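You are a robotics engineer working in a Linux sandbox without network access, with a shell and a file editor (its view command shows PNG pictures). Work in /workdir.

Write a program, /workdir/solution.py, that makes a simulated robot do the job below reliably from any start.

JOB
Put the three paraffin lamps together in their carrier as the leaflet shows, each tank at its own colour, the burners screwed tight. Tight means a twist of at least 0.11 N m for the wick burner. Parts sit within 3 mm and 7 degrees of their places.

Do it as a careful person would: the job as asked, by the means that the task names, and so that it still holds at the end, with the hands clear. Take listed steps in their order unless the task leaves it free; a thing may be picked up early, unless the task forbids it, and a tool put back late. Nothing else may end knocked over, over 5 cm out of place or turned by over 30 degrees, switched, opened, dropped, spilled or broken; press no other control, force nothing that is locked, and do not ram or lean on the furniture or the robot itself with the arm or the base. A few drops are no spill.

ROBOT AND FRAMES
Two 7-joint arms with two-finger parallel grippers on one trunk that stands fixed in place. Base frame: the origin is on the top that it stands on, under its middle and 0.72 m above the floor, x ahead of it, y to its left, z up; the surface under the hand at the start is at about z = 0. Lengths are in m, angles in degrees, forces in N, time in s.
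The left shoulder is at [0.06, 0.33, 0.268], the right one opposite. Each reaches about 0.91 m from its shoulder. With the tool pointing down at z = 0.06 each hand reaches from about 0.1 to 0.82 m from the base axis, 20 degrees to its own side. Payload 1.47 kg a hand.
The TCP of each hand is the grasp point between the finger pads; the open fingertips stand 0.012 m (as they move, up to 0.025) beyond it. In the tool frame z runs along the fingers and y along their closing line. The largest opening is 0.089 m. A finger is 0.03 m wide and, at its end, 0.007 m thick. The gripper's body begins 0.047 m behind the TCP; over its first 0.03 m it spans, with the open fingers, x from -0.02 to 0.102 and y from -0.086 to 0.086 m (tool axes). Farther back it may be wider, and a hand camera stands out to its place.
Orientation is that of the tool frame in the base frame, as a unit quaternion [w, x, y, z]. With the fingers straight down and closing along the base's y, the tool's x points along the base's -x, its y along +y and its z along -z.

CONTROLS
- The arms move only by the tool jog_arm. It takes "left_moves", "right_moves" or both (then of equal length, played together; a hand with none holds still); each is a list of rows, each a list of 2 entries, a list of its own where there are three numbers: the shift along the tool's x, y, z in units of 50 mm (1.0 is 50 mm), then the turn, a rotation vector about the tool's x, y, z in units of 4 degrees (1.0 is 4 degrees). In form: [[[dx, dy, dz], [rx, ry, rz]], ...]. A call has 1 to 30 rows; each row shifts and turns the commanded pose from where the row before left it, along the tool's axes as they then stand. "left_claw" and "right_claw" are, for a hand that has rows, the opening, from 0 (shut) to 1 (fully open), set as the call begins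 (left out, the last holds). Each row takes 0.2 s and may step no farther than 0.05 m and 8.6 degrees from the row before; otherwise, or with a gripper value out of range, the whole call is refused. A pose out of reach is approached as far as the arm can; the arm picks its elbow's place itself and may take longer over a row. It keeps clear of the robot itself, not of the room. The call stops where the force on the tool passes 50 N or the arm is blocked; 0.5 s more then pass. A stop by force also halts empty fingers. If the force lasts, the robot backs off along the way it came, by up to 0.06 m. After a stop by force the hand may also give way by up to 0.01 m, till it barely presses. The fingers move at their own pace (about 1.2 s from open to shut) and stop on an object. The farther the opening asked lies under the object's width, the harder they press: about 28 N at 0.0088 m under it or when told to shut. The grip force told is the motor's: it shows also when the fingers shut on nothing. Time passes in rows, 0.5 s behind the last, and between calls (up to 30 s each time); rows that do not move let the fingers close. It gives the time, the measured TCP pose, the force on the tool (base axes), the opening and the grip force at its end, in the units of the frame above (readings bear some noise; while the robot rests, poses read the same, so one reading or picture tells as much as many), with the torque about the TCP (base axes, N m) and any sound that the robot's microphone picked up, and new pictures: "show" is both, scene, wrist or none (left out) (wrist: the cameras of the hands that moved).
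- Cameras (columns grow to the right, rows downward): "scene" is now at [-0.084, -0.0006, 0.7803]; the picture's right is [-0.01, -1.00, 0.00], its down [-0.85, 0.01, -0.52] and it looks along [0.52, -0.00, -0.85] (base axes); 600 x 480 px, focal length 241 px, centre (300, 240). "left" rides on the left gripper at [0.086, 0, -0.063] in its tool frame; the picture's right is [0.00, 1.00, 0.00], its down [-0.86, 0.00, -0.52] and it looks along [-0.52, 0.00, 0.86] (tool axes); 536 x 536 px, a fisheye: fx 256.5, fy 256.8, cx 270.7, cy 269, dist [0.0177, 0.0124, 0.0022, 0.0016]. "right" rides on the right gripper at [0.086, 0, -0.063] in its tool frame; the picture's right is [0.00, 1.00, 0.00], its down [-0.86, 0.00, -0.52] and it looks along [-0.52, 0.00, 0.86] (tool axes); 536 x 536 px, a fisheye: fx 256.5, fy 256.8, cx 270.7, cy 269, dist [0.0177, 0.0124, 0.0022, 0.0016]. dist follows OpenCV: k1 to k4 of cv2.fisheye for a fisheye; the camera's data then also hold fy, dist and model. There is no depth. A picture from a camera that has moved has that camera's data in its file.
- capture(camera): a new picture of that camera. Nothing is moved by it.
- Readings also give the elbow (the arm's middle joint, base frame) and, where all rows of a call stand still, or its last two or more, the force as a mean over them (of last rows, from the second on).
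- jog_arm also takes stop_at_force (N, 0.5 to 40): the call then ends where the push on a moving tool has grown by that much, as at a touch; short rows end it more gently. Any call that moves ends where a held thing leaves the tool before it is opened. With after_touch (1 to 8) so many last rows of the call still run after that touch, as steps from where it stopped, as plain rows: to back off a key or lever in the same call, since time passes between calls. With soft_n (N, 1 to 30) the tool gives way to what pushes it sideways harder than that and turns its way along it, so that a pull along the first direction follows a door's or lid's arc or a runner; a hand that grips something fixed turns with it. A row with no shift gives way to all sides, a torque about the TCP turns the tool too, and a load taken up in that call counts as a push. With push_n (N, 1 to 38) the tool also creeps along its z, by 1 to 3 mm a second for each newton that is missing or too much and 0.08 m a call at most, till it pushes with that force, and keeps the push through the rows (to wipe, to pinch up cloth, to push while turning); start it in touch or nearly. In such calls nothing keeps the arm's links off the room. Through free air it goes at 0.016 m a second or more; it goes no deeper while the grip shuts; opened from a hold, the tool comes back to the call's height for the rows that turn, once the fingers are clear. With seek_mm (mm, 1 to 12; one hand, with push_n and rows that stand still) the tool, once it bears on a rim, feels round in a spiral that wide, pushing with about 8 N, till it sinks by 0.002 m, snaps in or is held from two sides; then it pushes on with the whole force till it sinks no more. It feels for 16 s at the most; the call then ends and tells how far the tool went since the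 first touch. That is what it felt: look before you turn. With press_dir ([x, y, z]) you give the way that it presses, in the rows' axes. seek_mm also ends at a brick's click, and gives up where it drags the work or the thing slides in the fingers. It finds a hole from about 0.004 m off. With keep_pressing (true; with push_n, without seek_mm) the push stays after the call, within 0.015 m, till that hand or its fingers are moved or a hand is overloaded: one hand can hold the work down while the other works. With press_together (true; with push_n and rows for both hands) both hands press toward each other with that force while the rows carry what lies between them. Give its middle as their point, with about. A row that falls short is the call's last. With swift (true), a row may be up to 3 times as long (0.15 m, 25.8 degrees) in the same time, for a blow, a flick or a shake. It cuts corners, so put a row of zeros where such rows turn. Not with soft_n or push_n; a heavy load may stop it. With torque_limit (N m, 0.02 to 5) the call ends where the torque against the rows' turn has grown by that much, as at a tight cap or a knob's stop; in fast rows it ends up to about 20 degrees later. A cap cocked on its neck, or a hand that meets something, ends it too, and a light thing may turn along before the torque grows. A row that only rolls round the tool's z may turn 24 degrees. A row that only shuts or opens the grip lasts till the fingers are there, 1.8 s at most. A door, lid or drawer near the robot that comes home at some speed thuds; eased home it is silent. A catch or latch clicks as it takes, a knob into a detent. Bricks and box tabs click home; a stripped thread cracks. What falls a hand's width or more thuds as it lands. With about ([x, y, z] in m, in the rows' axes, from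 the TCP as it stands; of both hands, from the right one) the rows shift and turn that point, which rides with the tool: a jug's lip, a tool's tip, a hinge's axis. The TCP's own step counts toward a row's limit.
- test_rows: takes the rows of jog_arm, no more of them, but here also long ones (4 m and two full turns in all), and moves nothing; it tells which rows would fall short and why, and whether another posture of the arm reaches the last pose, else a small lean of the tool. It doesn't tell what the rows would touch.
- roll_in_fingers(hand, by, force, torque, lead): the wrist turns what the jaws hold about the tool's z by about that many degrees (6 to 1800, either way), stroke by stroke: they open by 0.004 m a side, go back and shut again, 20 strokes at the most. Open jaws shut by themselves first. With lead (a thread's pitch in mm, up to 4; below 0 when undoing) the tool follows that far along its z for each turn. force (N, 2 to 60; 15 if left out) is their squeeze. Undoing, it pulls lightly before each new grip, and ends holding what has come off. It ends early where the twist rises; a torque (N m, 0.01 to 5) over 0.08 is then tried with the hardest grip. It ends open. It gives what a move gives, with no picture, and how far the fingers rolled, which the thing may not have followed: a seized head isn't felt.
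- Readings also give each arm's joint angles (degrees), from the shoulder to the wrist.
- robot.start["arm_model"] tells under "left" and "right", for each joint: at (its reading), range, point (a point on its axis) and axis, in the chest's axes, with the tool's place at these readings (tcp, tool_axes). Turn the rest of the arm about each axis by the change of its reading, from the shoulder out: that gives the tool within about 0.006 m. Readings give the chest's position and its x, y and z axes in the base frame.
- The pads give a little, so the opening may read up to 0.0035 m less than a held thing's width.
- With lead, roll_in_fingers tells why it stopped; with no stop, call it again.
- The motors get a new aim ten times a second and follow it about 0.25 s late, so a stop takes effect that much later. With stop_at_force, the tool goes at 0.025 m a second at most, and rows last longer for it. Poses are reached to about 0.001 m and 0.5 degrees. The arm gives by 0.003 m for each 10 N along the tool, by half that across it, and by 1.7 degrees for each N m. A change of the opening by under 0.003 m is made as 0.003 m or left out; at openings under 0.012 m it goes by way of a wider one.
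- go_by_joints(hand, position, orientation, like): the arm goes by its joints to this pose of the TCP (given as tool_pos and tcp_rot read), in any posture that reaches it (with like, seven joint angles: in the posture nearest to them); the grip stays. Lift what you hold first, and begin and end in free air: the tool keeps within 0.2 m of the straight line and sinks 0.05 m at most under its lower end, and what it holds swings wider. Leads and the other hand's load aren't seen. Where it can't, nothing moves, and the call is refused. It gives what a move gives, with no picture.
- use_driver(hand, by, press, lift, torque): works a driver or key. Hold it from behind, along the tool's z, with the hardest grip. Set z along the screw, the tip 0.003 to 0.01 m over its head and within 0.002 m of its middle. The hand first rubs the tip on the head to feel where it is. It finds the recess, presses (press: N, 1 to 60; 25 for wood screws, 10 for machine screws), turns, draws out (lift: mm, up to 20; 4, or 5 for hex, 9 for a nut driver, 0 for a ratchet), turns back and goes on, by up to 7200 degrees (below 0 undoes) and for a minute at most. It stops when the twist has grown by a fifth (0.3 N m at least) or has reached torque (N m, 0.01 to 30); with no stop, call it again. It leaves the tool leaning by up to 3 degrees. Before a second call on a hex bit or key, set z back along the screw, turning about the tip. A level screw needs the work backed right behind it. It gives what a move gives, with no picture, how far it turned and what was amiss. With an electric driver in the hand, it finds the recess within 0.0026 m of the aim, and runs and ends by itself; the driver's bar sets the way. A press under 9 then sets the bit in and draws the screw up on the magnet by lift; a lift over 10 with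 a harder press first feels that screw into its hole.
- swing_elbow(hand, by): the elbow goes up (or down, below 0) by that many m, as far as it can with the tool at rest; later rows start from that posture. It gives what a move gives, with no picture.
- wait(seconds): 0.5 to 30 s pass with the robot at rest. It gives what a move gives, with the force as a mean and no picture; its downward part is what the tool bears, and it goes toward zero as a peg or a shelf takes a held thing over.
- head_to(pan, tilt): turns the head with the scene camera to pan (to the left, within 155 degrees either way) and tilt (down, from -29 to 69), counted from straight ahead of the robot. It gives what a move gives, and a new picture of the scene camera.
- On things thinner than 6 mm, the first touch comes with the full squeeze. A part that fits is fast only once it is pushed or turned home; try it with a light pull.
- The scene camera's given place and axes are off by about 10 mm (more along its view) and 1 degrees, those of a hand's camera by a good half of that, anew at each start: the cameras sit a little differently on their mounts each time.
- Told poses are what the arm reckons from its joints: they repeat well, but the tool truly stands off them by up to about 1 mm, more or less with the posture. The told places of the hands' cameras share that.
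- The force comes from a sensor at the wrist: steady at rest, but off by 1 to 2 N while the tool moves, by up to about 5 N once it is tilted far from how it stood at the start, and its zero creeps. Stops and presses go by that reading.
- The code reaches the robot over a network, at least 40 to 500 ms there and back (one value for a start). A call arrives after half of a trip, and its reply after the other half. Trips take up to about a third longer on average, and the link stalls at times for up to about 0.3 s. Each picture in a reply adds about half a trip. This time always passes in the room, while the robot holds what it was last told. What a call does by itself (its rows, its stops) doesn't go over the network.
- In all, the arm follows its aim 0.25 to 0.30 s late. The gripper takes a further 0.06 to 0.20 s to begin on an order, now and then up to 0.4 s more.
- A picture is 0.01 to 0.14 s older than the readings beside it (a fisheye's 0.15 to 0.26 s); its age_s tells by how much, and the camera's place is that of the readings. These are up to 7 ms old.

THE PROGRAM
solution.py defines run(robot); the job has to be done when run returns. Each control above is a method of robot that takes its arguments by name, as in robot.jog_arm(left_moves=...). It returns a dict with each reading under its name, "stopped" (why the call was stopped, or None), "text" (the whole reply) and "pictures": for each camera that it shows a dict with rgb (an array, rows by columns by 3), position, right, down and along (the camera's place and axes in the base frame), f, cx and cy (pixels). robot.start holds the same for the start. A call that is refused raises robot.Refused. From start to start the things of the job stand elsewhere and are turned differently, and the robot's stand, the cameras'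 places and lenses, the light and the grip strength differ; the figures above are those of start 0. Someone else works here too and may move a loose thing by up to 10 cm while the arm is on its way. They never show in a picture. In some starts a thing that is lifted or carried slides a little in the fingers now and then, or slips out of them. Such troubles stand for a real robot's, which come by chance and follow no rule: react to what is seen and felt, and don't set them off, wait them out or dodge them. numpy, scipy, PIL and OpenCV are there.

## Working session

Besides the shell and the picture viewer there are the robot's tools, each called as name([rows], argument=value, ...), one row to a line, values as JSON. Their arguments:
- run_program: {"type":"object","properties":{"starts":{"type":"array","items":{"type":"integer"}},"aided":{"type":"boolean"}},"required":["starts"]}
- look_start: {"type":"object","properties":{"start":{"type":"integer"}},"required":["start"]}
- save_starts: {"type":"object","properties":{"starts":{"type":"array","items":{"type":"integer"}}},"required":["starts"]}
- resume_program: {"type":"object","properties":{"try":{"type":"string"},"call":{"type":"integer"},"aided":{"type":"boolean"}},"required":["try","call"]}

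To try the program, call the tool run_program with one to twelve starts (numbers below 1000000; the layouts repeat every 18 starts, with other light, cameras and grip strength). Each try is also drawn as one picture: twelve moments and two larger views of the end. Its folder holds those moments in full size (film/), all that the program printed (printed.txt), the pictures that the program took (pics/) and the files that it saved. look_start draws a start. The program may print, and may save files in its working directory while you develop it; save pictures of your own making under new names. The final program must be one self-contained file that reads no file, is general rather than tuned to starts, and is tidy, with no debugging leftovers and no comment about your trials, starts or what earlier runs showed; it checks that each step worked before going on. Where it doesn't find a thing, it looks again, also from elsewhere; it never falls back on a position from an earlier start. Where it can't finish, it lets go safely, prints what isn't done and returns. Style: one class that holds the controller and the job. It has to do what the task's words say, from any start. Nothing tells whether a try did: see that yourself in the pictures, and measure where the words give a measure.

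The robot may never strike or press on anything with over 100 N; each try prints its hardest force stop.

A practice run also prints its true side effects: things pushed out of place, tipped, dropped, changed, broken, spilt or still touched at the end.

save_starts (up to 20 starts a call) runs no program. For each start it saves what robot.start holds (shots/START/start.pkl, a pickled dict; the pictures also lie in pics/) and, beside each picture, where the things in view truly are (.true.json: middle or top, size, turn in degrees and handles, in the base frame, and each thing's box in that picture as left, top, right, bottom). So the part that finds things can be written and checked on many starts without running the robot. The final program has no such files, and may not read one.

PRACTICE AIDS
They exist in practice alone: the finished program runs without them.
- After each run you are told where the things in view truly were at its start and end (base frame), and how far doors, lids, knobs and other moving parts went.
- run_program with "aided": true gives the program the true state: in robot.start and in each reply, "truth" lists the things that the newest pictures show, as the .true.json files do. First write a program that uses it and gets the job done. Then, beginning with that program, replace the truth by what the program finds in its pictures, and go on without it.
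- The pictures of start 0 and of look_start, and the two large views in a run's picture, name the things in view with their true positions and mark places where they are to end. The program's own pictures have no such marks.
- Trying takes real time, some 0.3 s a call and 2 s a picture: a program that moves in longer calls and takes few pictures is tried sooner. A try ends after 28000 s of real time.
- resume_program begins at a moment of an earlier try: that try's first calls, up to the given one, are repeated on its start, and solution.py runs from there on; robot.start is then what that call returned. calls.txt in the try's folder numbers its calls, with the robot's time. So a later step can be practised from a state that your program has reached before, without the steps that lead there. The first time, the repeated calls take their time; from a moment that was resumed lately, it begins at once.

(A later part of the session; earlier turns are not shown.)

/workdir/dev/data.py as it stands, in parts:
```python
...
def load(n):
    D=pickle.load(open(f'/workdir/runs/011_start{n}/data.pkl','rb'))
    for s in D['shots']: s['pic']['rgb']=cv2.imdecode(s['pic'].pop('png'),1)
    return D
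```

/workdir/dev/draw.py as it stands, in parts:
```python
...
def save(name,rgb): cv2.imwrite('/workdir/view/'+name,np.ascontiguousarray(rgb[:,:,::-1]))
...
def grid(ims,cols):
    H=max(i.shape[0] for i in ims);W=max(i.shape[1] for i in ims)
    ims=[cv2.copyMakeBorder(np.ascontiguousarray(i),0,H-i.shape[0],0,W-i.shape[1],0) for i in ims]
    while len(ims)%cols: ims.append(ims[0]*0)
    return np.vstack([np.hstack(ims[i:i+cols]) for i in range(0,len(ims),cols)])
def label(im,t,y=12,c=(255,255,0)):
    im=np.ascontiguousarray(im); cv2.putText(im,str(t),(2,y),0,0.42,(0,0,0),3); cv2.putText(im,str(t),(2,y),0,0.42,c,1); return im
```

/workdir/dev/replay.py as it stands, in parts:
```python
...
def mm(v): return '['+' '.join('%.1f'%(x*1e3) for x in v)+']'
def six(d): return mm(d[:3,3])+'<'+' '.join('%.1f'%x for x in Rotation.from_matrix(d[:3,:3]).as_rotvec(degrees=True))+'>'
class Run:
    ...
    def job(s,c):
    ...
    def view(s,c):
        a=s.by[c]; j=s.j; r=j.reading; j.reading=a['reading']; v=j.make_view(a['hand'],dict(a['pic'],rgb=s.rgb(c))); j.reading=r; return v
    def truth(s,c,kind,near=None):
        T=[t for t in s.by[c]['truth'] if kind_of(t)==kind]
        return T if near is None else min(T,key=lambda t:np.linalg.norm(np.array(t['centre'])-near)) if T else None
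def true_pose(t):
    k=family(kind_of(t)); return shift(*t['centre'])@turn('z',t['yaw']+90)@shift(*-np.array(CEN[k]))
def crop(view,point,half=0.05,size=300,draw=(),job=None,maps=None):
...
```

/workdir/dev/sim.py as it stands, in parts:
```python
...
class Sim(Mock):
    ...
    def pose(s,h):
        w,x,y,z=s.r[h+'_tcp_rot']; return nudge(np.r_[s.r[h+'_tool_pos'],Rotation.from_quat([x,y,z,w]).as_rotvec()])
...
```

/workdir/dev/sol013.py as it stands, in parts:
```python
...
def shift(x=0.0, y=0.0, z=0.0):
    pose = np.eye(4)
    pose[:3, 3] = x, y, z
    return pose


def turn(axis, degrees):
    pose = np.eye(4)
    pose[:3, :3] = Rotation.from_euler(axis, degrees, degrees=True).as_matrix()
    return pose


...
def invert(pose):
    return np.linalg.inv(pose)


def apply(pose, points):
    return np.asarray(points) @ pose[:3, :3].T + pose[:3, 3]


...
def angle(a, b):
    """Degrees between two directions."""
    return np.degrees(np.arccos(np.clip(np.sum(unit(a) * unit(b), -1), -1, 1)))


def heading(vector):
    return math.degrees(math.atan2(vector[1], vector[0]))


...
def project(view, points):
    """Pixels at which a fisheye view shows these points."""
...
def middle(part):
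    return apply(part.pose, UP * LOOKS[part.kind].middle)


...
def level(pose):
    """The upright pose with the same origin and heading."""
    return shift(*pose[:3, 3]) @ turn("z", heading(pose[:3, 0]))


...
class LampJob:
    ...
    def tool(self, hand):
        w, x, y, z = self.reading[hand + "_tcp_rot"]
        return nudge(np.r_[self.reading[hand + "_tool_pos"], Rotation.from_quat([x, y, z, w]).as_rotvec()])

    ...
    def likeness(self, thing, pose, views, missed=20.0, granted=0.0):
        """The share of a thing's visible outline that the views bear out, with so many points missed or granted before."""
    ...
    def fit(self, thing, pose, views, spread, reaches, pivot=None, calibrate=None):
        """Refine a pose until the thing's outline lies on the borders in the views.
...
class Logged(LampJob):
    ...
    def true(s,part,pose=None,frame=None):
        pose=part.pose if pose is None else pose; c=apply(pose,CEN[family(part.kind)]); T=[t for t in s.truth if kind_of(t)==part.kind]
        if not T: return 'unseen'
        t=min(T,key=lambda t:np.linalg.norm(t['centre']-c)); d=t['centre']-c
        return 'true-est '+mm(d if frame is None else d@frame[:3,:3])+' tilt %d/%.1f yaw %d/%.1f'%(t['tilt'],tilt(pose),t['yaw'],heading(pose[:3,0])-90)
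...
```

```bash
cd /workdir; grep -ho "fingers rolled: [0-9.]* strokes: [0-9]*" runs/013_*/log.txt | awk '{printf "%s/%s ", $3,$5}'; echo; grep -h "rolled" runs/00*/printed.txt | cut -c1-200 | head -3; for r in 38 39 47 51; do echo == $r; grep -h -B5 -A1 "STOPPED" runs/013_start$r/log.txt | head -8 | sed -e 's/  */ /g' | cut -c1-200; done; grep -h -B3 -A2 NOPLAN runs/013_start43/log.txt | head -12 | cut -c1-200;  grep -h -B8 -A1 NOPLAN runs/013_start38/log.txt | head -12 | cut -c1-200
```

```text
970.0/6 89.0/3 1010.0/7 69.0/3 910.0/6 143.0/3 1040.0/7 30.0/2 1031.0/8 1010.0/7 134.0/3 1071.0/8 60.0/1 180.0/2 1010.0/7 63.0/3 1000.0/7 57.0/3 1057.0/8 990.0/7 87.0/3 1050.0/7 11.0/2 1050.0/7 21.0/2 920.0/6 134.0/3 1038.0/8 1078.0/8 1038.0/8 1010.0/7 62.0/3 950.0/6 109.0/3 920.0/6 138.0/3 1050.0/7 20.0/2 1069.0/8 1058.0/8 960.0/6 109.0/3 900.0/6 133.0/3 
fingers rolled: 360.0
{'stopped': 'the twist at the wrist rose to the torque asked for', 'clock': 160.4, 'left_tool_pos': [0.2564, 0.113, 0.0934], 'left_tcp_rot': [-0.002, -0.478, 0.878, 0.004], 'left_contact_force': [0.0,
== 38
 54 108.2 jog_ l [0.2881, 0.4866, 0.049] [-40, -15, 6, 168, 3, 28, 139] w 0.0739 F [-0.3, 0.0, 0.3] {'stop_at_force': 8} 
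 55 110.2 jog_ l [0.288, 0.4866, 0.0489] [-40, -15, 6, 168, 3, 28, 139] w 0.0644 F [-0.2, 0.4, 0.3] {'left_claw': 0.0} 
GRASP True 0.0644 [-0.2 0.0 0.2]<0.0 -0.1 0.0> true-est [0.2 0.7 -0.2] tilt 0/0.1 yaw 176/-184.0
 56 111.4 jog_ l [0.2881, 0.486, 0.099] [-39, -26, 6, 165, 4, 41, 139] w 0.0644 F [-0.1, 0.0, -1.2] 
 57 114.2 go_b l [0.4116, 0.2763, 0.1298] [-1, -14, 11, 148, 2, 45, 55] w 0.0364 F [-0.2, 0.4, 0.5] stopped (left hand): the held thing left the tool; the commanded pose is now the measured one 
** STOPPED 57 go_by_joints stopped (left hand): the held thing left the tool; the commanded pose 
** NOROUTE 57 left
== 39
PLAN reflector [ 0.296 -0.287 0.075] tilt 0 ('right', 'pitch', 0, 'cost 4.1', True, True) cpu 0.0
 259 721.5 jog_ r [0.2962, -0.2864, 0.0931] [-11, -38, 27, 171, 23, 46, -95] w 0.0129 F [-0.5, 0.4, 0.6] {'stop_at_force': 8} 
 260 723.0 jog_ r [0.2965, -0.2865, 0.0932] [-11, -38, 27, 171, 23, 46, -95] w 0.0033 F [0.7, 0.1, 0.7] {'right_claw': 0.0} 
GRASP True 0.0033 [-0.1 0.0 -0.0]<0.0 -0.1 0.0> true-est [-0.2 -0.5 0.3] tilt 0/0.2 yaw -91/-90.9
 261 724.6 jog_ r [0.2957, -0.2864, 0.1634] [-13, -49, 23, 164, 19, 64, -95] w 0.0 F [-0.4, 0.2, 0.6] stopped in row 3 (right hand): the held thing left the tool; the commanded pose is now the measure
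** STOPPED 261 jog_arm stopped in row 3 (right hand): the held thing left the tool; the comma
 262 726.5 jog_ r [0.2958, -0.2863, 0.1633] [-13, -49, 23, 164, 19, 64, -95] w 0.0597 F [-0.4, 0.3, 0.6] {'right_claw': 0.674} 
--
== 47
PLAN burner [0.391 0.309 0.03 ] tilt 62 ('left', 'pitch', -30, 'cost 12.0', True, False) cpu 0.5
 149 491.1 jog_ l [0.4025, 0.3149, 0.0485] [-6, 27, 9, 115, -2, 80, 126] w 0.052 F [-0.5, 0.8, -0.1] {'stop_at_force': 8} 
 150 493.2 jog_ l [0.4028, 0.3147, 0.0488] [-6, 27, 9, 115, -2, 80, 126] w 0.0428 F [-0.4, 0.8, 0.2] {'left_claw': 0.0} 
GRASP True 0.0428 [-0.7 0.0 0.1]<-0.0 -0.1 -0.0> true-est [-0.6 0.7 1.6] tilt 62/62.0 yaw 128/61.5
 151 494.6 jog_ l [0.4031, 0.3139, 0.1215] [-6, 19, 9, 113, 0, 90, 125] w 0.0264 F [-0.3, 1.3, -0.3] stopped in row 3 (left hand): the held thing left the tool; the commanded pose is now the measured 
** STOPPED 151 jog_arm stopped in row 3 (left hand): the held thing left the tool; the comman
 152 496.4 go_b l [0.3786, 0.2534, 0.1566] [5, 16, 8, 112, 0, 97, 91] w 0.0 F [0.1, 0.8, -0.1] 
== 51
PLAN red tank [0.274 0.238 0.03 ] tilt 0 ('left', 'pitch', 0, 'cost 6.8', True, True) cpu 0.2
 97 206.4 jog_ l [0.2702, 0.2416, 0.0493] [50, -31, -38, 175, -34, 35, 96] w 0.0745 F [0.7, 0.4, 0.5] {'stop_at_force': 8} 
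 98 208.3 jog_ l [0.27, 0.2415, 0.0492] [50, -31, -38, 175, -34, 35, 96] w 0.0643 F [0.1, 0.3, 1.1] {'left_claw': 0.0} 
GRASP True 0.0643 [-0.1 0.0 0.2]<0.0 -0.1 0.0> true-est [-0.3 0.6 0.1] tilt 0/0.0 yaw 51/50.8
 99 209.5 jog_ l [0.271, 0.2416, 0.0669] [50, -37, -37, 175, -34, 42, 96] w 0.068 F [0.3, 1.2, 2.7] stopped in row 3 (left hand): the force on the tool passed its limit at 50 N (the readings are from 
** STOPPED 99 jog_arm stopped in row 3 (left hand): the force on the tool passed its limit a
 100 211.9 go_b l [0.3511, 0.1314, 0.1376] [48, -16, -10, 150, -17, 46, 35] w 0.0649 F [0.4, 1.0, 0.6] 
CONFIRM green burner True [0.4 0.6 0.0]<-0.0 -0.0 40.0> like 0.46 true-est [0.3 0.0 -0.0] tilt 0/0.0 yaw -104/-90.0
INSTALL red burner 448.4
PLAN burner [0.515 0.137 0.022] tilt 64 None cpu 8.9
** NOPLAN 132 burner
INSTALL red burner 448.4
PLAN burner [0.515 0.137 0.022] tilt 64 None cpu 8.9
** NOPLAN 132 burner
INSTALL red burner 448.4
PLAN burner [0.515 0.137 0.022] tilt 64 None cpu 8.8
** NOPLAN 132 burner
INSTALL red burner 448.4
PLAN burner [0.515 0.137 0.022] tilt 64 None cpu 8.8
  84 171.8 jog_ l [0.4612, 0.5441, 0.2897] [-16, -5, -12, 112, -1, 73, 123] w 0.0596 F [0.0, 0.0, 0.2] {'show': 'wrist'}   
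  85 174.2 go_b l [0.3119, 0.4948, 0.29] [-19, -36, -11, 138, -6, 78, 94] w 0.0596 F [-0.1, 0.0, 0.4]    
  86 175.8 jog_ l [0.3109, 0.4946, 0.2899] [-19, -36, -11, 138, -6, 78, 93] w 0.0596 F [-0.4, 0.1, 0.2] {'show': 'wrist'}   
  87 179.0 go_b l [0.191, 0.5855, 0.2899] [-44, -40, -14, 140, -9, 79, -23] w 0.0596 F [0.1, -0.2, -0.1]    
  88 179.8 jog_ l [0.1912, 0.5854, 0.2899] [-44, -40, -14, 140, -9, 79, -23] w 0.0596 F [0.1, -0.1, 0.0] {'show': 'wrist'}   
** -> 88 {}
INSTALL blue tank 179.8
PLAN blue tank [0.361 0.24  0.031] tilt 136 None cpu 13.0
** NOPLAN 88 blue tank
INSTALL green tank 179.8
--
  117 249.1 jog_ l [0.3112, 0.16, 0.0542] [31, -11, 3, 162, 1, 29, 123] w 0.0644 F [-0.4, 0.3, 1.0] {'stop_at_force': 12}  stopped in row 2 (left hand): the force on the tool changed by as much as was
```

```bash
cd /workdir; export OMP_NUM_THREADS=1 OPENBLAS_NUM_THREADS=1; cat dev/draw.py | head -30; cat dev/mock.py; cat > /tmp/a.py <<'E'
exec(open('/workdir/dev/replay.py').read())
ims=[]
for name,pt,kind in (('013_start43',[.515,.137,.022],'burner'),('013_start38',[.361,.24,.031],'blue tank')):
    R=Run(name); pt=np.array(pt)
    lim=131 if '43' in name else 130
    C=[c for c in R.by if c<lim and (c>57 or '43' in name)]
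    C.sort(key=lambda c:np.linalg.norm(np.array(R.by[c]['pic']['position'])-pt)+2*(angle(np.array(R.by[c]['pic']['along']),pt-R.by[c]['pic']['position'])>50))
    j=R.job(max(C)); part=min([t for t in j.things if t.kind==kind],key=lambda t:np.linalg.norm(middle(t)-pt))
    print(six(part.pose),R.truth(C[0],kind,pt))
    for c in C[:3]: ims.append(crop(R.view(c),pt,.12,400,[(kind,part.pose,(255,0,255))]))
save('a.png',grid(ims,3))
E
python /tmp/a.py
```

```text
import pickle,glob,json,sys,os
import numpy as np, cv2
np.set_printoptions(precision=4,suppress=True,linewidth=200)
def src(*names):
    return ''.join(open(f).read() for f in sorted(glob.glob('/workdir/src/[a-z]_*.py')) if not names or os.path.basename(f)[0] in names)
def save(name,rgb): cv2.imwrite('/workdir/view/'+name,np.ascontiguousarray(rgb[:,:,::-1]))
def wire(s):
    if s.round:
        a=np.linspace(0,2*np.pi,40); L=[np.c_[np.cos(a)*s.half[0],np.sin(a)*s.half[0],np.full(40,z)] for z in(-s.half[2],s.half[2])]
    else:
        L=[];t=np.linspace(-1,1,30)
        for k in range(3):
            for a in(-1,1):
                for b in(-1,1): L.append(np.roll(np.c_[t,np.full(30,a),np.full(30,b)],k,1)*s.half)
    return [l@s.pose[:3,:3].T+s.pose[:3,3] for l in L]
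def grid(ims,cols):
    H=max(i.shape[0] for i in ims);W=max(i.shape[1] for i in ims)
    ims=[cv2.copyMakeBorder(np.ascontiguousarray(i),0,H-i.shape[0],0,W-i.shape[1],0) for i in ims]
    while len(ims)%cols: ims.append(ims[0]*0)
    return np.vstack([np.hstack(ims[i:i+cols]) for i in range(0,len(ims),cols)])
def label(im,t,y=12,c=(255,255,0)):
    im=np.ascontiguousarray(im); cv2.putText(im,str(t),(2,y),0,0.42,(0,0,0),3); cv2.putText(im,str(t),(2,y),0,0.42,c,1); return im
import pickle,numpy as np
from scipy.spatial.transform import Rotation
class Mock:
    class Refused(Exception): pass
    def __init__(s,n):
        s.start=pickle.load(open(f'/workdir/shots/{n}/start.pkl','rb')); s.r={k:v for k,v in s.start.items() if k!='pictures'}; s.n=0
    def go_by_joints(s,hand,position,orientation,like):
        s.n+=1; s.r=dict(s.r); s.r[hand+'_tool_pos']=position; s.r[hand+'_tcp_rot']=orientation; s.r[hand+'_joint angles']=np.round(like,1).tolist(); return s.r
    def jog_arm(s,**k):
        s.n+=1; s.r=dict(s.r)
        for h in('left','right'):
            if h+'_claw' in k: s.r[h+'_gripper_width']=k[h+'_claw']*0.089
            if h+'_moves' not in k: continue
            T=s.job.tool(h); q=s.job.joints(h)[None]
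            for d,r in k[h+'_moves']:
                M=np.eye(4); M[:3,3]=np.array(d)*0.05; M[:3,:3]=Rotation.from_rotvec(np.array(r)*4,degrees=True).as_matrix(); T=T@M; q,_=s.job.solve(s.job.arms[h],T[None],q,6)
            x,y,z,w=Rotation.from_matrix(T[:3,:3]).as_quat(); s.r[h+'_tool_pos']=T[:3,3].tolist(); s.r[h+'_tcp_rot']=[w,x,y,z]; s.r[h+'_joint angles']=np.degrees(q[0]).round(1).tolist()
        return s.r
    def capture(s,camera): return {'pictures':{camera:dict(rgb=np.zeros((2,2,3),np.uint8))}}
[479.5 140.2 3.9]<92.6 -3.9 149.5> {'name': 'wick burner', 'centre': [0.507, 0.138, 0.016], 'size': [0.043, 0.043, 0.06], 'yaw': -32.0, 'tilt': 62, 'foot_top_z': [-0.021, 0.053]}
[364.7 255.0 47.1]<-17.0 -160.0 63.5> {'name': 'blue lamp tank', 'centre': [0.356, 0.242, 0.03], 'size': [0.054, 0.064, 0.046], 'yaw': -103.0, 'tilt': 142, 'foot_top_z': [-0.005, 0.065]}
```

View /workdir/view/a.png

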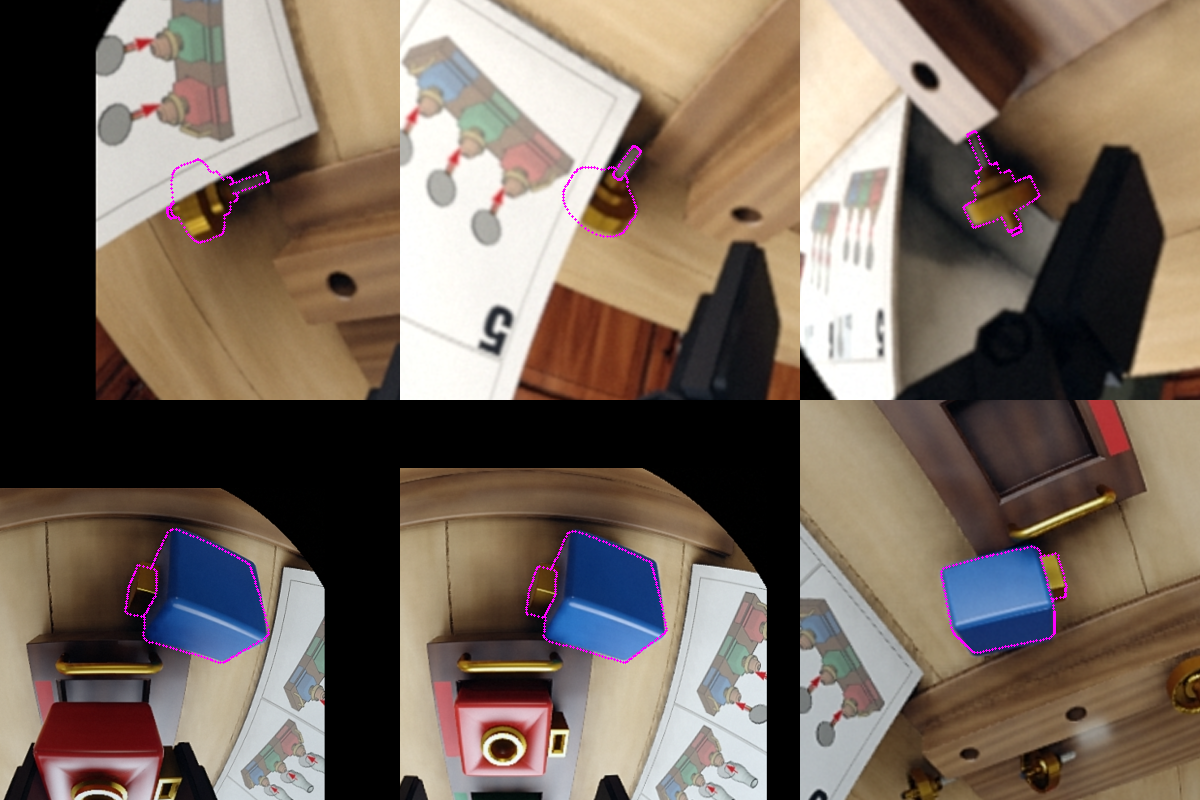

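```bash
cd /workdir; export OMP_NUM_THREADS=1 OPENBLAS_NUM_THREADS=1; cat > /tmp/a.py <<'E'
exec(open('/workdir/dev/replay.py').read())
R=Run('013_start43'); j=R.job(max(R.by)); pt=np.array([.515,.137,.022]); part=min([t for t in j.things if t.kind=='burner'],key=lambda t:np.linalg.norm(middle(t)-pt))
L=[t for t in j.things if t.kind=='leaflet'][0]; K=[t for t in j.things if t.kind=='rack'][0]
print('leaflet',six(L.pose),'rack',six(K.pose)); print(apply(invert(L.pose),middle(part)),apply(invert(L.pose),part.pose[:3,3]),apply(invert(K.pose),middle(part)))
print([ (t['name'],t['centre'],t['tilt']) for t in R.start['truth'] if 'wick' in t['name']])
import json
for n in range(18):
    T=json.load(open(glob.glob(f'/workdir/shots/{n}/pics/*scene*.true.json')[0])); T=T if isinstance(T,list) else T.get('things',T)
    print(n,[(t['centre'][:2],t['tilt']) for t in T if 'wick' in t['name']],[t['centre'][:2] for t in T if 'carrier' in t['name']])
im=cv2.imread(glob.glob('/workdir/shots/7/pics/*scene.png')[0])[:,:,::-1]; save('a.png',cv2.resize(im[20:330,100:560],None,fx=2.4,fy=2.4,interpolation=cv2.INTER_CUBIC))
E
python /tmp/a.py
```

```text
leaflet [438.2 -84.5 0.1]<0.0 -0.0 0.1> rack [349.5 195.0 0.0]<0.0 -0.0 -0.8>
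[0.0773 0.2216 0.0214] [0.0416 0.2246 0.0036] [ 0.1665 -0.0554  0.0218]
[('wick burner', [0.262, 0.193, 0.041], 0), ('wick burner', [0.35, 0.193, 0.041], 0), ('wick burner', [0.507, 0.138, 0.016], 62)]
0 [([0.221, 0.318], 0), ([0.305, 0.252], 74), ([0.403, 0.367], 62)] [[0.26, 0.015]]
1 [([0.262, 0.243], 0), ([0.341, 0.293], 62), ([0.491, 0.232], 74)] [[0.31, -0.035]]
2 [([0.262, 0.343], 0), ([0.389, 0.4], 62), ([0.505, 0.386], 62)] [[0.31, 0.065]]
3 [([0.234, 0.4], 0), ([0.322, 0.401], 0), ([0.492, 0.401], 62)] [[0.26, 0.115]]
4 [([0.233, 0.314], 0), ([0.321, 0.311], 0), ([0.348, 0.224], 62)] [[0.26, 0.015]]
5 [([0.194, 0.402], 0), ([0.325, 0.341], 74), ([0.37, 0.399], 0)] [[0.26, 0.115]]
6 [([0.223, 0.228], 0), ([0.372, 0.113], 62), ([0.399, 0.222], 0)] [[0.26, -0.085]]
7 [([0.262, 0.193], 0), ([0.35, 0.193], 0), ([0.507, 0.138], 62)] [[0.31, -0.085]]
8 [([0.184, 0.293], 62), ([0.329, 0.133], 62), ([0.388, 0.243], 0)] [[0.26, -0.035]]
9 [([0.278, 0.27], 0), ([0.425, 0.179], 62), ([0.498, 0.277], 75)] [[0.31, -0.035]]
10 [([0.264, 0.305], 0), ([0.379, 0.256], 83), ([0.509, 0.382], 62)] [[0.31, 0.015]]
11 [([0.24, 0.264], 0), ([0.328, 0.26], 0), ([0.384, 0.313], 62)] [[0.315, -0.037]]
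12 [([0.2, 0.443], 62), ([0.294, 0.441], 62), ([0.454, 0.414], 62)] [[0.26, 0.115]]
13 [([0.207, 0.415], 0), ([0.276, 0.361], 75), ([0.432, 0.369], 75)] [[0.26, 0.115]]
14 [([0.262, 0.243], 0), ([0.378, 0.293], 62), ([0.492, 0.201], 62)] [[0.31, -0.035]]
15 [([0.212, 0.093], 0), ([0.3, 0.093], 0), ([0.346, 0.139], 62)] [[0.26, -0.185]]
16 [([0.244, 0.342], 62), ([0.35, 0.293], 0), ([0.523, 0.346], 62)] [[0.31, 0.015]]
17 [([0.24, 0.299], 62), ([0.35, 0.243], 0), ([0.438, 0.243], 0)] [[0.31, -0.035]]
```

View /workdir/view/a.png

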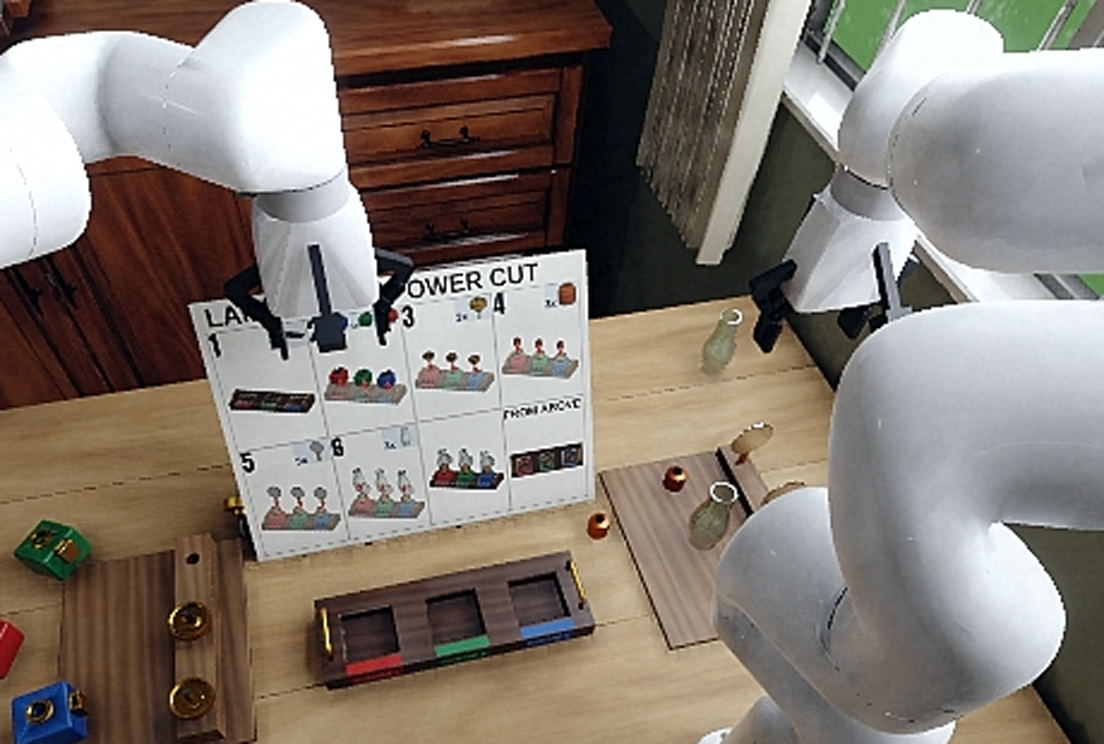

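```bash
cd /workdir; grep -h "rolled" runs/00*/printed.txt | grep "^{" | head -1 | grep -o "'[a-z_ ,]*':" | tr '\n' ' '; echo; grep -h -A3 "^\*\* STOPPED.*\|GRASP" runs/013_start51/log.txt | sed -n '1,0p'; export OMP_NUM_THREADS=1 OPENBLAS_NUM_THREADS=1; cat > dev/refl2.py <<'E'
exec(open('/workdir/dev/replay.py').read())
import re
def standing(j,part,views,guess,spread,bonus=1.15):
    foot=level(guess); out=[]
    for lean in (0,-5,5):
        p=j.fit(part,foot@turn('y',lean),views,spread,(10,7,5,3,2,1.5,1) if spread[0]>3 else (4,3,2,1.5,1))
        out.append((j.likeness(part,p,views),lean,p))
    return out
for d in sorted(glob.glob('/workdir/runs/013_*')):
    name=os.path.basename(d); L=open(d+'/log.txt').read().split('\n'); n=0; R=None
    for l in L:
        m=re.match(r'  (\d+) ',l)
        if m: n=int(m[1])
        if l.startswith('IDENT reflector') or re.match('CONFIRM .* reflector',l):
            R=R or Run(name); cs=[c for c in R.by if c<=n]
            if n not in R.by: continue
            j=R.job(n); conf=l.startswith('CONF'); V=[R.view(c) for c in (cs[-1:] if conf else cs[-2:])]
            P=[t for t in j.things if t.kind=='reflector']
            part=min(P,key=lambda t:np.linalg.norm(middle(t)-V[-1].tool[:3,3])); t=R.truth(n,'reflector',middle(part))
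            if t is None: continue
            T=true_pose(t); g=part.pose
            if conf:
                tank=min([u for u in j.things if 'tank' in u.kind],key=lambda u:np.linalg.norm(u.pose[:3,3]-g[:3,3])); g=level(tank.pose)@shift(0.032,0,0.022)
            o=standing(j,part,V,g,[0.7,1.5,0.3,0.01,0.01,1] if conf else [6,6,0.3,0.01,0.01,3])
            print(name[-2:],n,'C' if conf else 'I','tilt',t['tilt'],'prior',mm((np.array(t['centre'])-apply(g,[0,0,.0465]))@g[:3,:3]),' | '.join('%.2f %s y%.1f'%(a,mm((np.array(t['centre'])-apply(p,[0,0,.0465]))@p[:3,:3])[:-5],(t['yaw']+90-heading(p[:3,0])+90)%180-90) for a,b,p in o))
E
python dev/refl2.py
```

```text
'stopped': 'clock': 'left_tool_pos': 'left_tcp_rot': 'left_contact_force': 'left_mean force': 'left_ft_torque': 'left_gripper_width': 'left_finger_force': 'left_joint angles': 'left_elbow': 'fingers rolled': 'strokes': 
GRASP True 0.0541 [-0.1 0.0 0.2]<0.0 -0.1 0.0> true-est [0.7 -0.2 -0.4] tilt 0/0.2 yaw -8/-8.4
37 276 I tilt 1 prior [-1.7 -0.6 0.5] 0.38 [1.6 -1.4 y0.5 | 0.30 [-2.0 0.1 y-0.3 | 0.30 [5.5 -0.2 y0.2
37 287 C tilt 0 prior [0.0 -0.9 0.5] 0.14 [0.0 -1.0 y-0.4 | 0.12 [4.2 -0.8 y-0.4 | 0.04 [-4.0 -0.9 y-0.4
37 292 I tilt 1 prior [-1.7 -0.6 0.5] 0.39 [1.9 -1.0 y0.4 | 0.26 [-1.7 0.8 y-0.3 | 0.28 [5.8 -1.2 y0.4
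37 303 C tilt 0 prior [0.8 -1.9 0.5] 0.10 [0.7 -1.7 y0.3 | 0.12 [5.0 -1.9 y0.2 | 0.06 [-3.3 -1.9 y0.2
37 308 I tilt 1 prior [-6.7 0.5 0.5] 0.40 [1.8 -2.6 y0.1 | 0.27 [-2.0 0.6 y-1.3 | 0.05 [-14.6 -7.0  y-1.5
37 319 C tilt 0 prior [-0.0 -1.3 0.5] 0.37 [-0.0 -1.2 y0.8 | 0.05 [4.1 -1.5 y0.7 | 0.03 [-4.1 -1.3 y0.7
39 242 I tilt 1 prior [-1.4 0.1 0.5] 0.44 [1.2 -0.8 y0.9 | 0.32 [-2.4 1.8 y-0.1 | 0.23 [5.0 -1.7 y0.7
39 253 C tilt 0 prior [-0.1 -0.1 0.5] 0.14 [-0.0 -0.0 y0.5 | 0.24 [4.0 -0.1 y0.5 | 0.02 [-4.2 -0.1 y0.6
39 258 I tilt 0 prior [-4.4 0.3 0.5] 0.45 [-0.4 -0.1 y-0.4 | 0.25 [-3.9 -0.4 y-1.0 | 0.06 [-12.1 -8.6  y-1.6
39 329 I tilt 2 prior [-6.4 1.5 0.5] 0.39 [2.1 -0.7 y-1.3 | 0.36 [-1.7 1.9 y-0.2 | 0.00 [-10.9 0.6  y-1.1
39 332 I tilt 2 prior [-1.0 1.8 2.2] 0.39 [1.6 1.7 y-0.2 | 0.37 [-1.9 2.3 y-0.2 | 0.03 [-3.3 4.2 y0.2
39 344 C tilt 0 prior [0.5 1.4 0.5] 0.10 [0.2 1.5 y-0.3 | 0.18 [4.8 1.5 y-0.4 | 0.02 [-3.6 1.4 y-0.5
47 235 I tilt 1 prior [-1.1 0.1 0.5] 0.43 [1.7 -2.0 y0.4 | 0.25 [-2.1 1.1 y-0.6 | 0.06 [-4.7 1.8 y-0.1
47 246 C tilt 0 prior [0.7 -1.5 0.5] 0.04 [0.7 -1.5 y-0.2 | 0.14 [4.8 -2.0 y-0.2 | 0.05 [-3.4 -1.4 y-0.1
47 251 I tilt 2 prior [-5.1 -0.0 0.5] 0.44 [1.5 -1.6 y-0.3 | 0.30 [-2.2 0.4 y-1.5 | 0.02 [-13.4 -0.5  y-1.4
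47 263 C tilt 0 prior [0.6 -0.5 0.5] 0.07 [0.5 -0.4 y-0.1 | 0.14 [4.6 -0.6 y-0.2 | 0.05 [-3.5 -0.4 y-0.2
47 267 I tilt 2 prior [-8.1 -2.2 0.5] 0.36 [2.9 -1.6 y0.0 | 0.31 [-0.7 0.9 y-1.0 | 0.02 [-13.2 -2.3  y-1.2
47 277 C tilt 0 prior [-0.3 -0.8 0.5] 0.19 [-0.2 -0.7 y-0.1 | 0.08 [3.8 -0.8 y-0.2 | 0.03 [-4.4 -0.7 y-0.2
49 253 I tilt 1 prior [-2.1 1.4 0.5] 0.50 [1.1 1.9 y-0.8 | 0.37 [-2.3 -0.0 y0.9 | 0.31 [4.8 3.0 y-0.5
49 264 C tilt 0 prior [0.0 -1.3 0.5] 0.21 [-0.1 -1.2 y-0.2 | 0.17 [4.3 -1.3 y-0.3 | 0.07 [-4.0 -1.3 y-0.3
49 269 I tilt 1 prior [-3.1 1.6 0.5] 0.45 [0.6 -0.2 y0.3 | 0.32 [-3.0 2.3 y-0.8 | 0.32 [4.5 -1.5 y0.8
49 281 C tilt 5 prior [3.5 1.2 -0.5] 0.10 [3.5 1.1  y1.6 | 0.14 [7.4 1.2  y1.6 | 0.09 [-0.4 1.2  y1.6
49 291 I tilt 2 prior [-6.1 2.8 0.5] 0.37 [2.1 1.3 y-0.9 | 0.37 [-1.6 3.3 y-0.2 | 0.00 [-9.9 3.4  y-1.1
49 294 I tilt 2 prior [-0.4 2.6 1.7] 0.37 [1.9 1.8 y-0.6 | 0.37 [-1.7 3.1 y-0.7 | 0.03 [-4.9 4.3 y-0.1
49 306 C tilt 0 prior [0.7 0.1 0.5] 0.29 [0.5 0.1 y-0.1 | 0.10 [4.9 0.0 y-0.0 | 0.01 [-3.4 0.1 y-0.0
50 245 I tilt 1 prior [-2.2 -0.3 0.5] 0.46 [1.2 -1.4 y0.6 | 0.29 [-2.5 0.2 y-0.3 | 0.29 [5.0 -1.6 y0.5
50 256 C tilt 5 prior [2.7 -1.9 -0.5] 0.19 [2.7 -1.9  y-0.4 | 0.15 [6.7 -1.9  y-0.4 | 0.03 [-1.3 -1.9  y-0.4
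50 261 I tilt 0 prior [-4.2 -0.1 0.5] 0.37 [-0.3 -0.6 y0.1 | 0.24 [-3.9 1.3 y-0.5 | 0.04 [-6.0 1.6 y-0.2
50 272 C tilt 0 prior [-0.7 -2.1 0.5] 0.19 [-0.8 -2.0 y-0.1 | 0.13 [3.3 -2.0 y-0.1 | 0.03 [-4.8 -2.1 y-0.1
50 277 I tilt 2 prior [-7.2 2.1 0.5] 0.28 [-1.9 1.1 y-1.2 | 0.20 [-5.6 3.1 y-1.8 | 0.02 [-14.6 1.3  y-1.3
51 316 I tilt 1 prior [-1.1 -0.1 0.5] 0.48 [2.1 0.1 y-0.4 | 0.34 [-1.6 -2.2 y0.9 | 0.33 [5.9 1.5 y-0.7
51 328 C tilt 0 prior [-0.0 -0.6 0.5] 0.24 [0.0 -0.5 y0.3 | 0.16 [4.2 -0.9 y0.2 | 0.04 [-4.1 -0.6 y0.3
51 333 I tilt 0 prior [-3.1 -0.1 0.5] 0.42 [0.8 -0.3 y0.3 | 0.26 [-2.9 -0.9 y0.4 | 0.05 [-8.0 5.9  y0.1
51 353 C tilt 0 prior [1.3 0.4 0.5] 0.48 [1.2 0.5 y-0.2 | 0.18 [5.3 0.4 y-0.3 | 0.05 [-2.8 0.4 y-0.2
51 358 I tilt 5 prior [-11.1 -4.2 0.5] 0.01 [-11.0 -2.3 y-0.0 | 0.43 [-0.7 0.9 y0.4 | 0.01 [-15.7 -4.6  y0.0
```

```bash
cd /workdir; export OMP_NUM_THREADS=1 OPENBLAS_NUM_THREADS=1; cat > /tmp/a.py <<'E'
exec(open('/workdir/dev/replay.py').read())
ims=[]
for name,c in (('39',253),('47',246),('51',353),('49',281),('50',256),('37',287),('37',276),('47',267),('39',258),('37',274),('47',265),('39',256)):
    R=Run('013_start'+name); c=max(k for k in R.by if k<=c); j=R.job(c); v=R.view(c)
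    part=min([t for t in j.things if t.kind=='reflector'],key=lambda t:np.linalg.norm(middle(t)-v.tool[:3,3])); t=R.truth(c,'reflector',middle(part)); T=true_pose(t)
    im=crop(v,apply(T,[0,0,.055]),.05,400); c0=project(v,apply(T,[0,0,.055])); k=200/(.05/np.linalg.norm(apply(T,[0,0,.055])-v.pose[:3,3])*v.focal[0])
    a=np.linspace(0,6.28,24,endpoint=False); P=np.r_[np.c_[0*a,.0261*np.cos(a),.0665+.0261*np.sin(a)],[[0,0,0],[0,0,.02],[0,0,.04]]]
    for x,y in (project(v,apply(T,P))-c0)*k+200: cv2.circle(im,(int(x),int(y)),1,(255,0,255),-1)
    x,y=(project(v,apply(T,[.02,0,.0665]))-c0)*k+200; cv2.putText(im,'+x',(int(x),int(y)),0,.5,(0,255,0),1)
    ims.append(label(im,f"{name}/{c} tilt {t['tilt']} yaw {t['yaw']} size {t['size']}"))
save('a.png',grid(ims,3))
E
python /tmp/a.py
```

```text
(no output)
```

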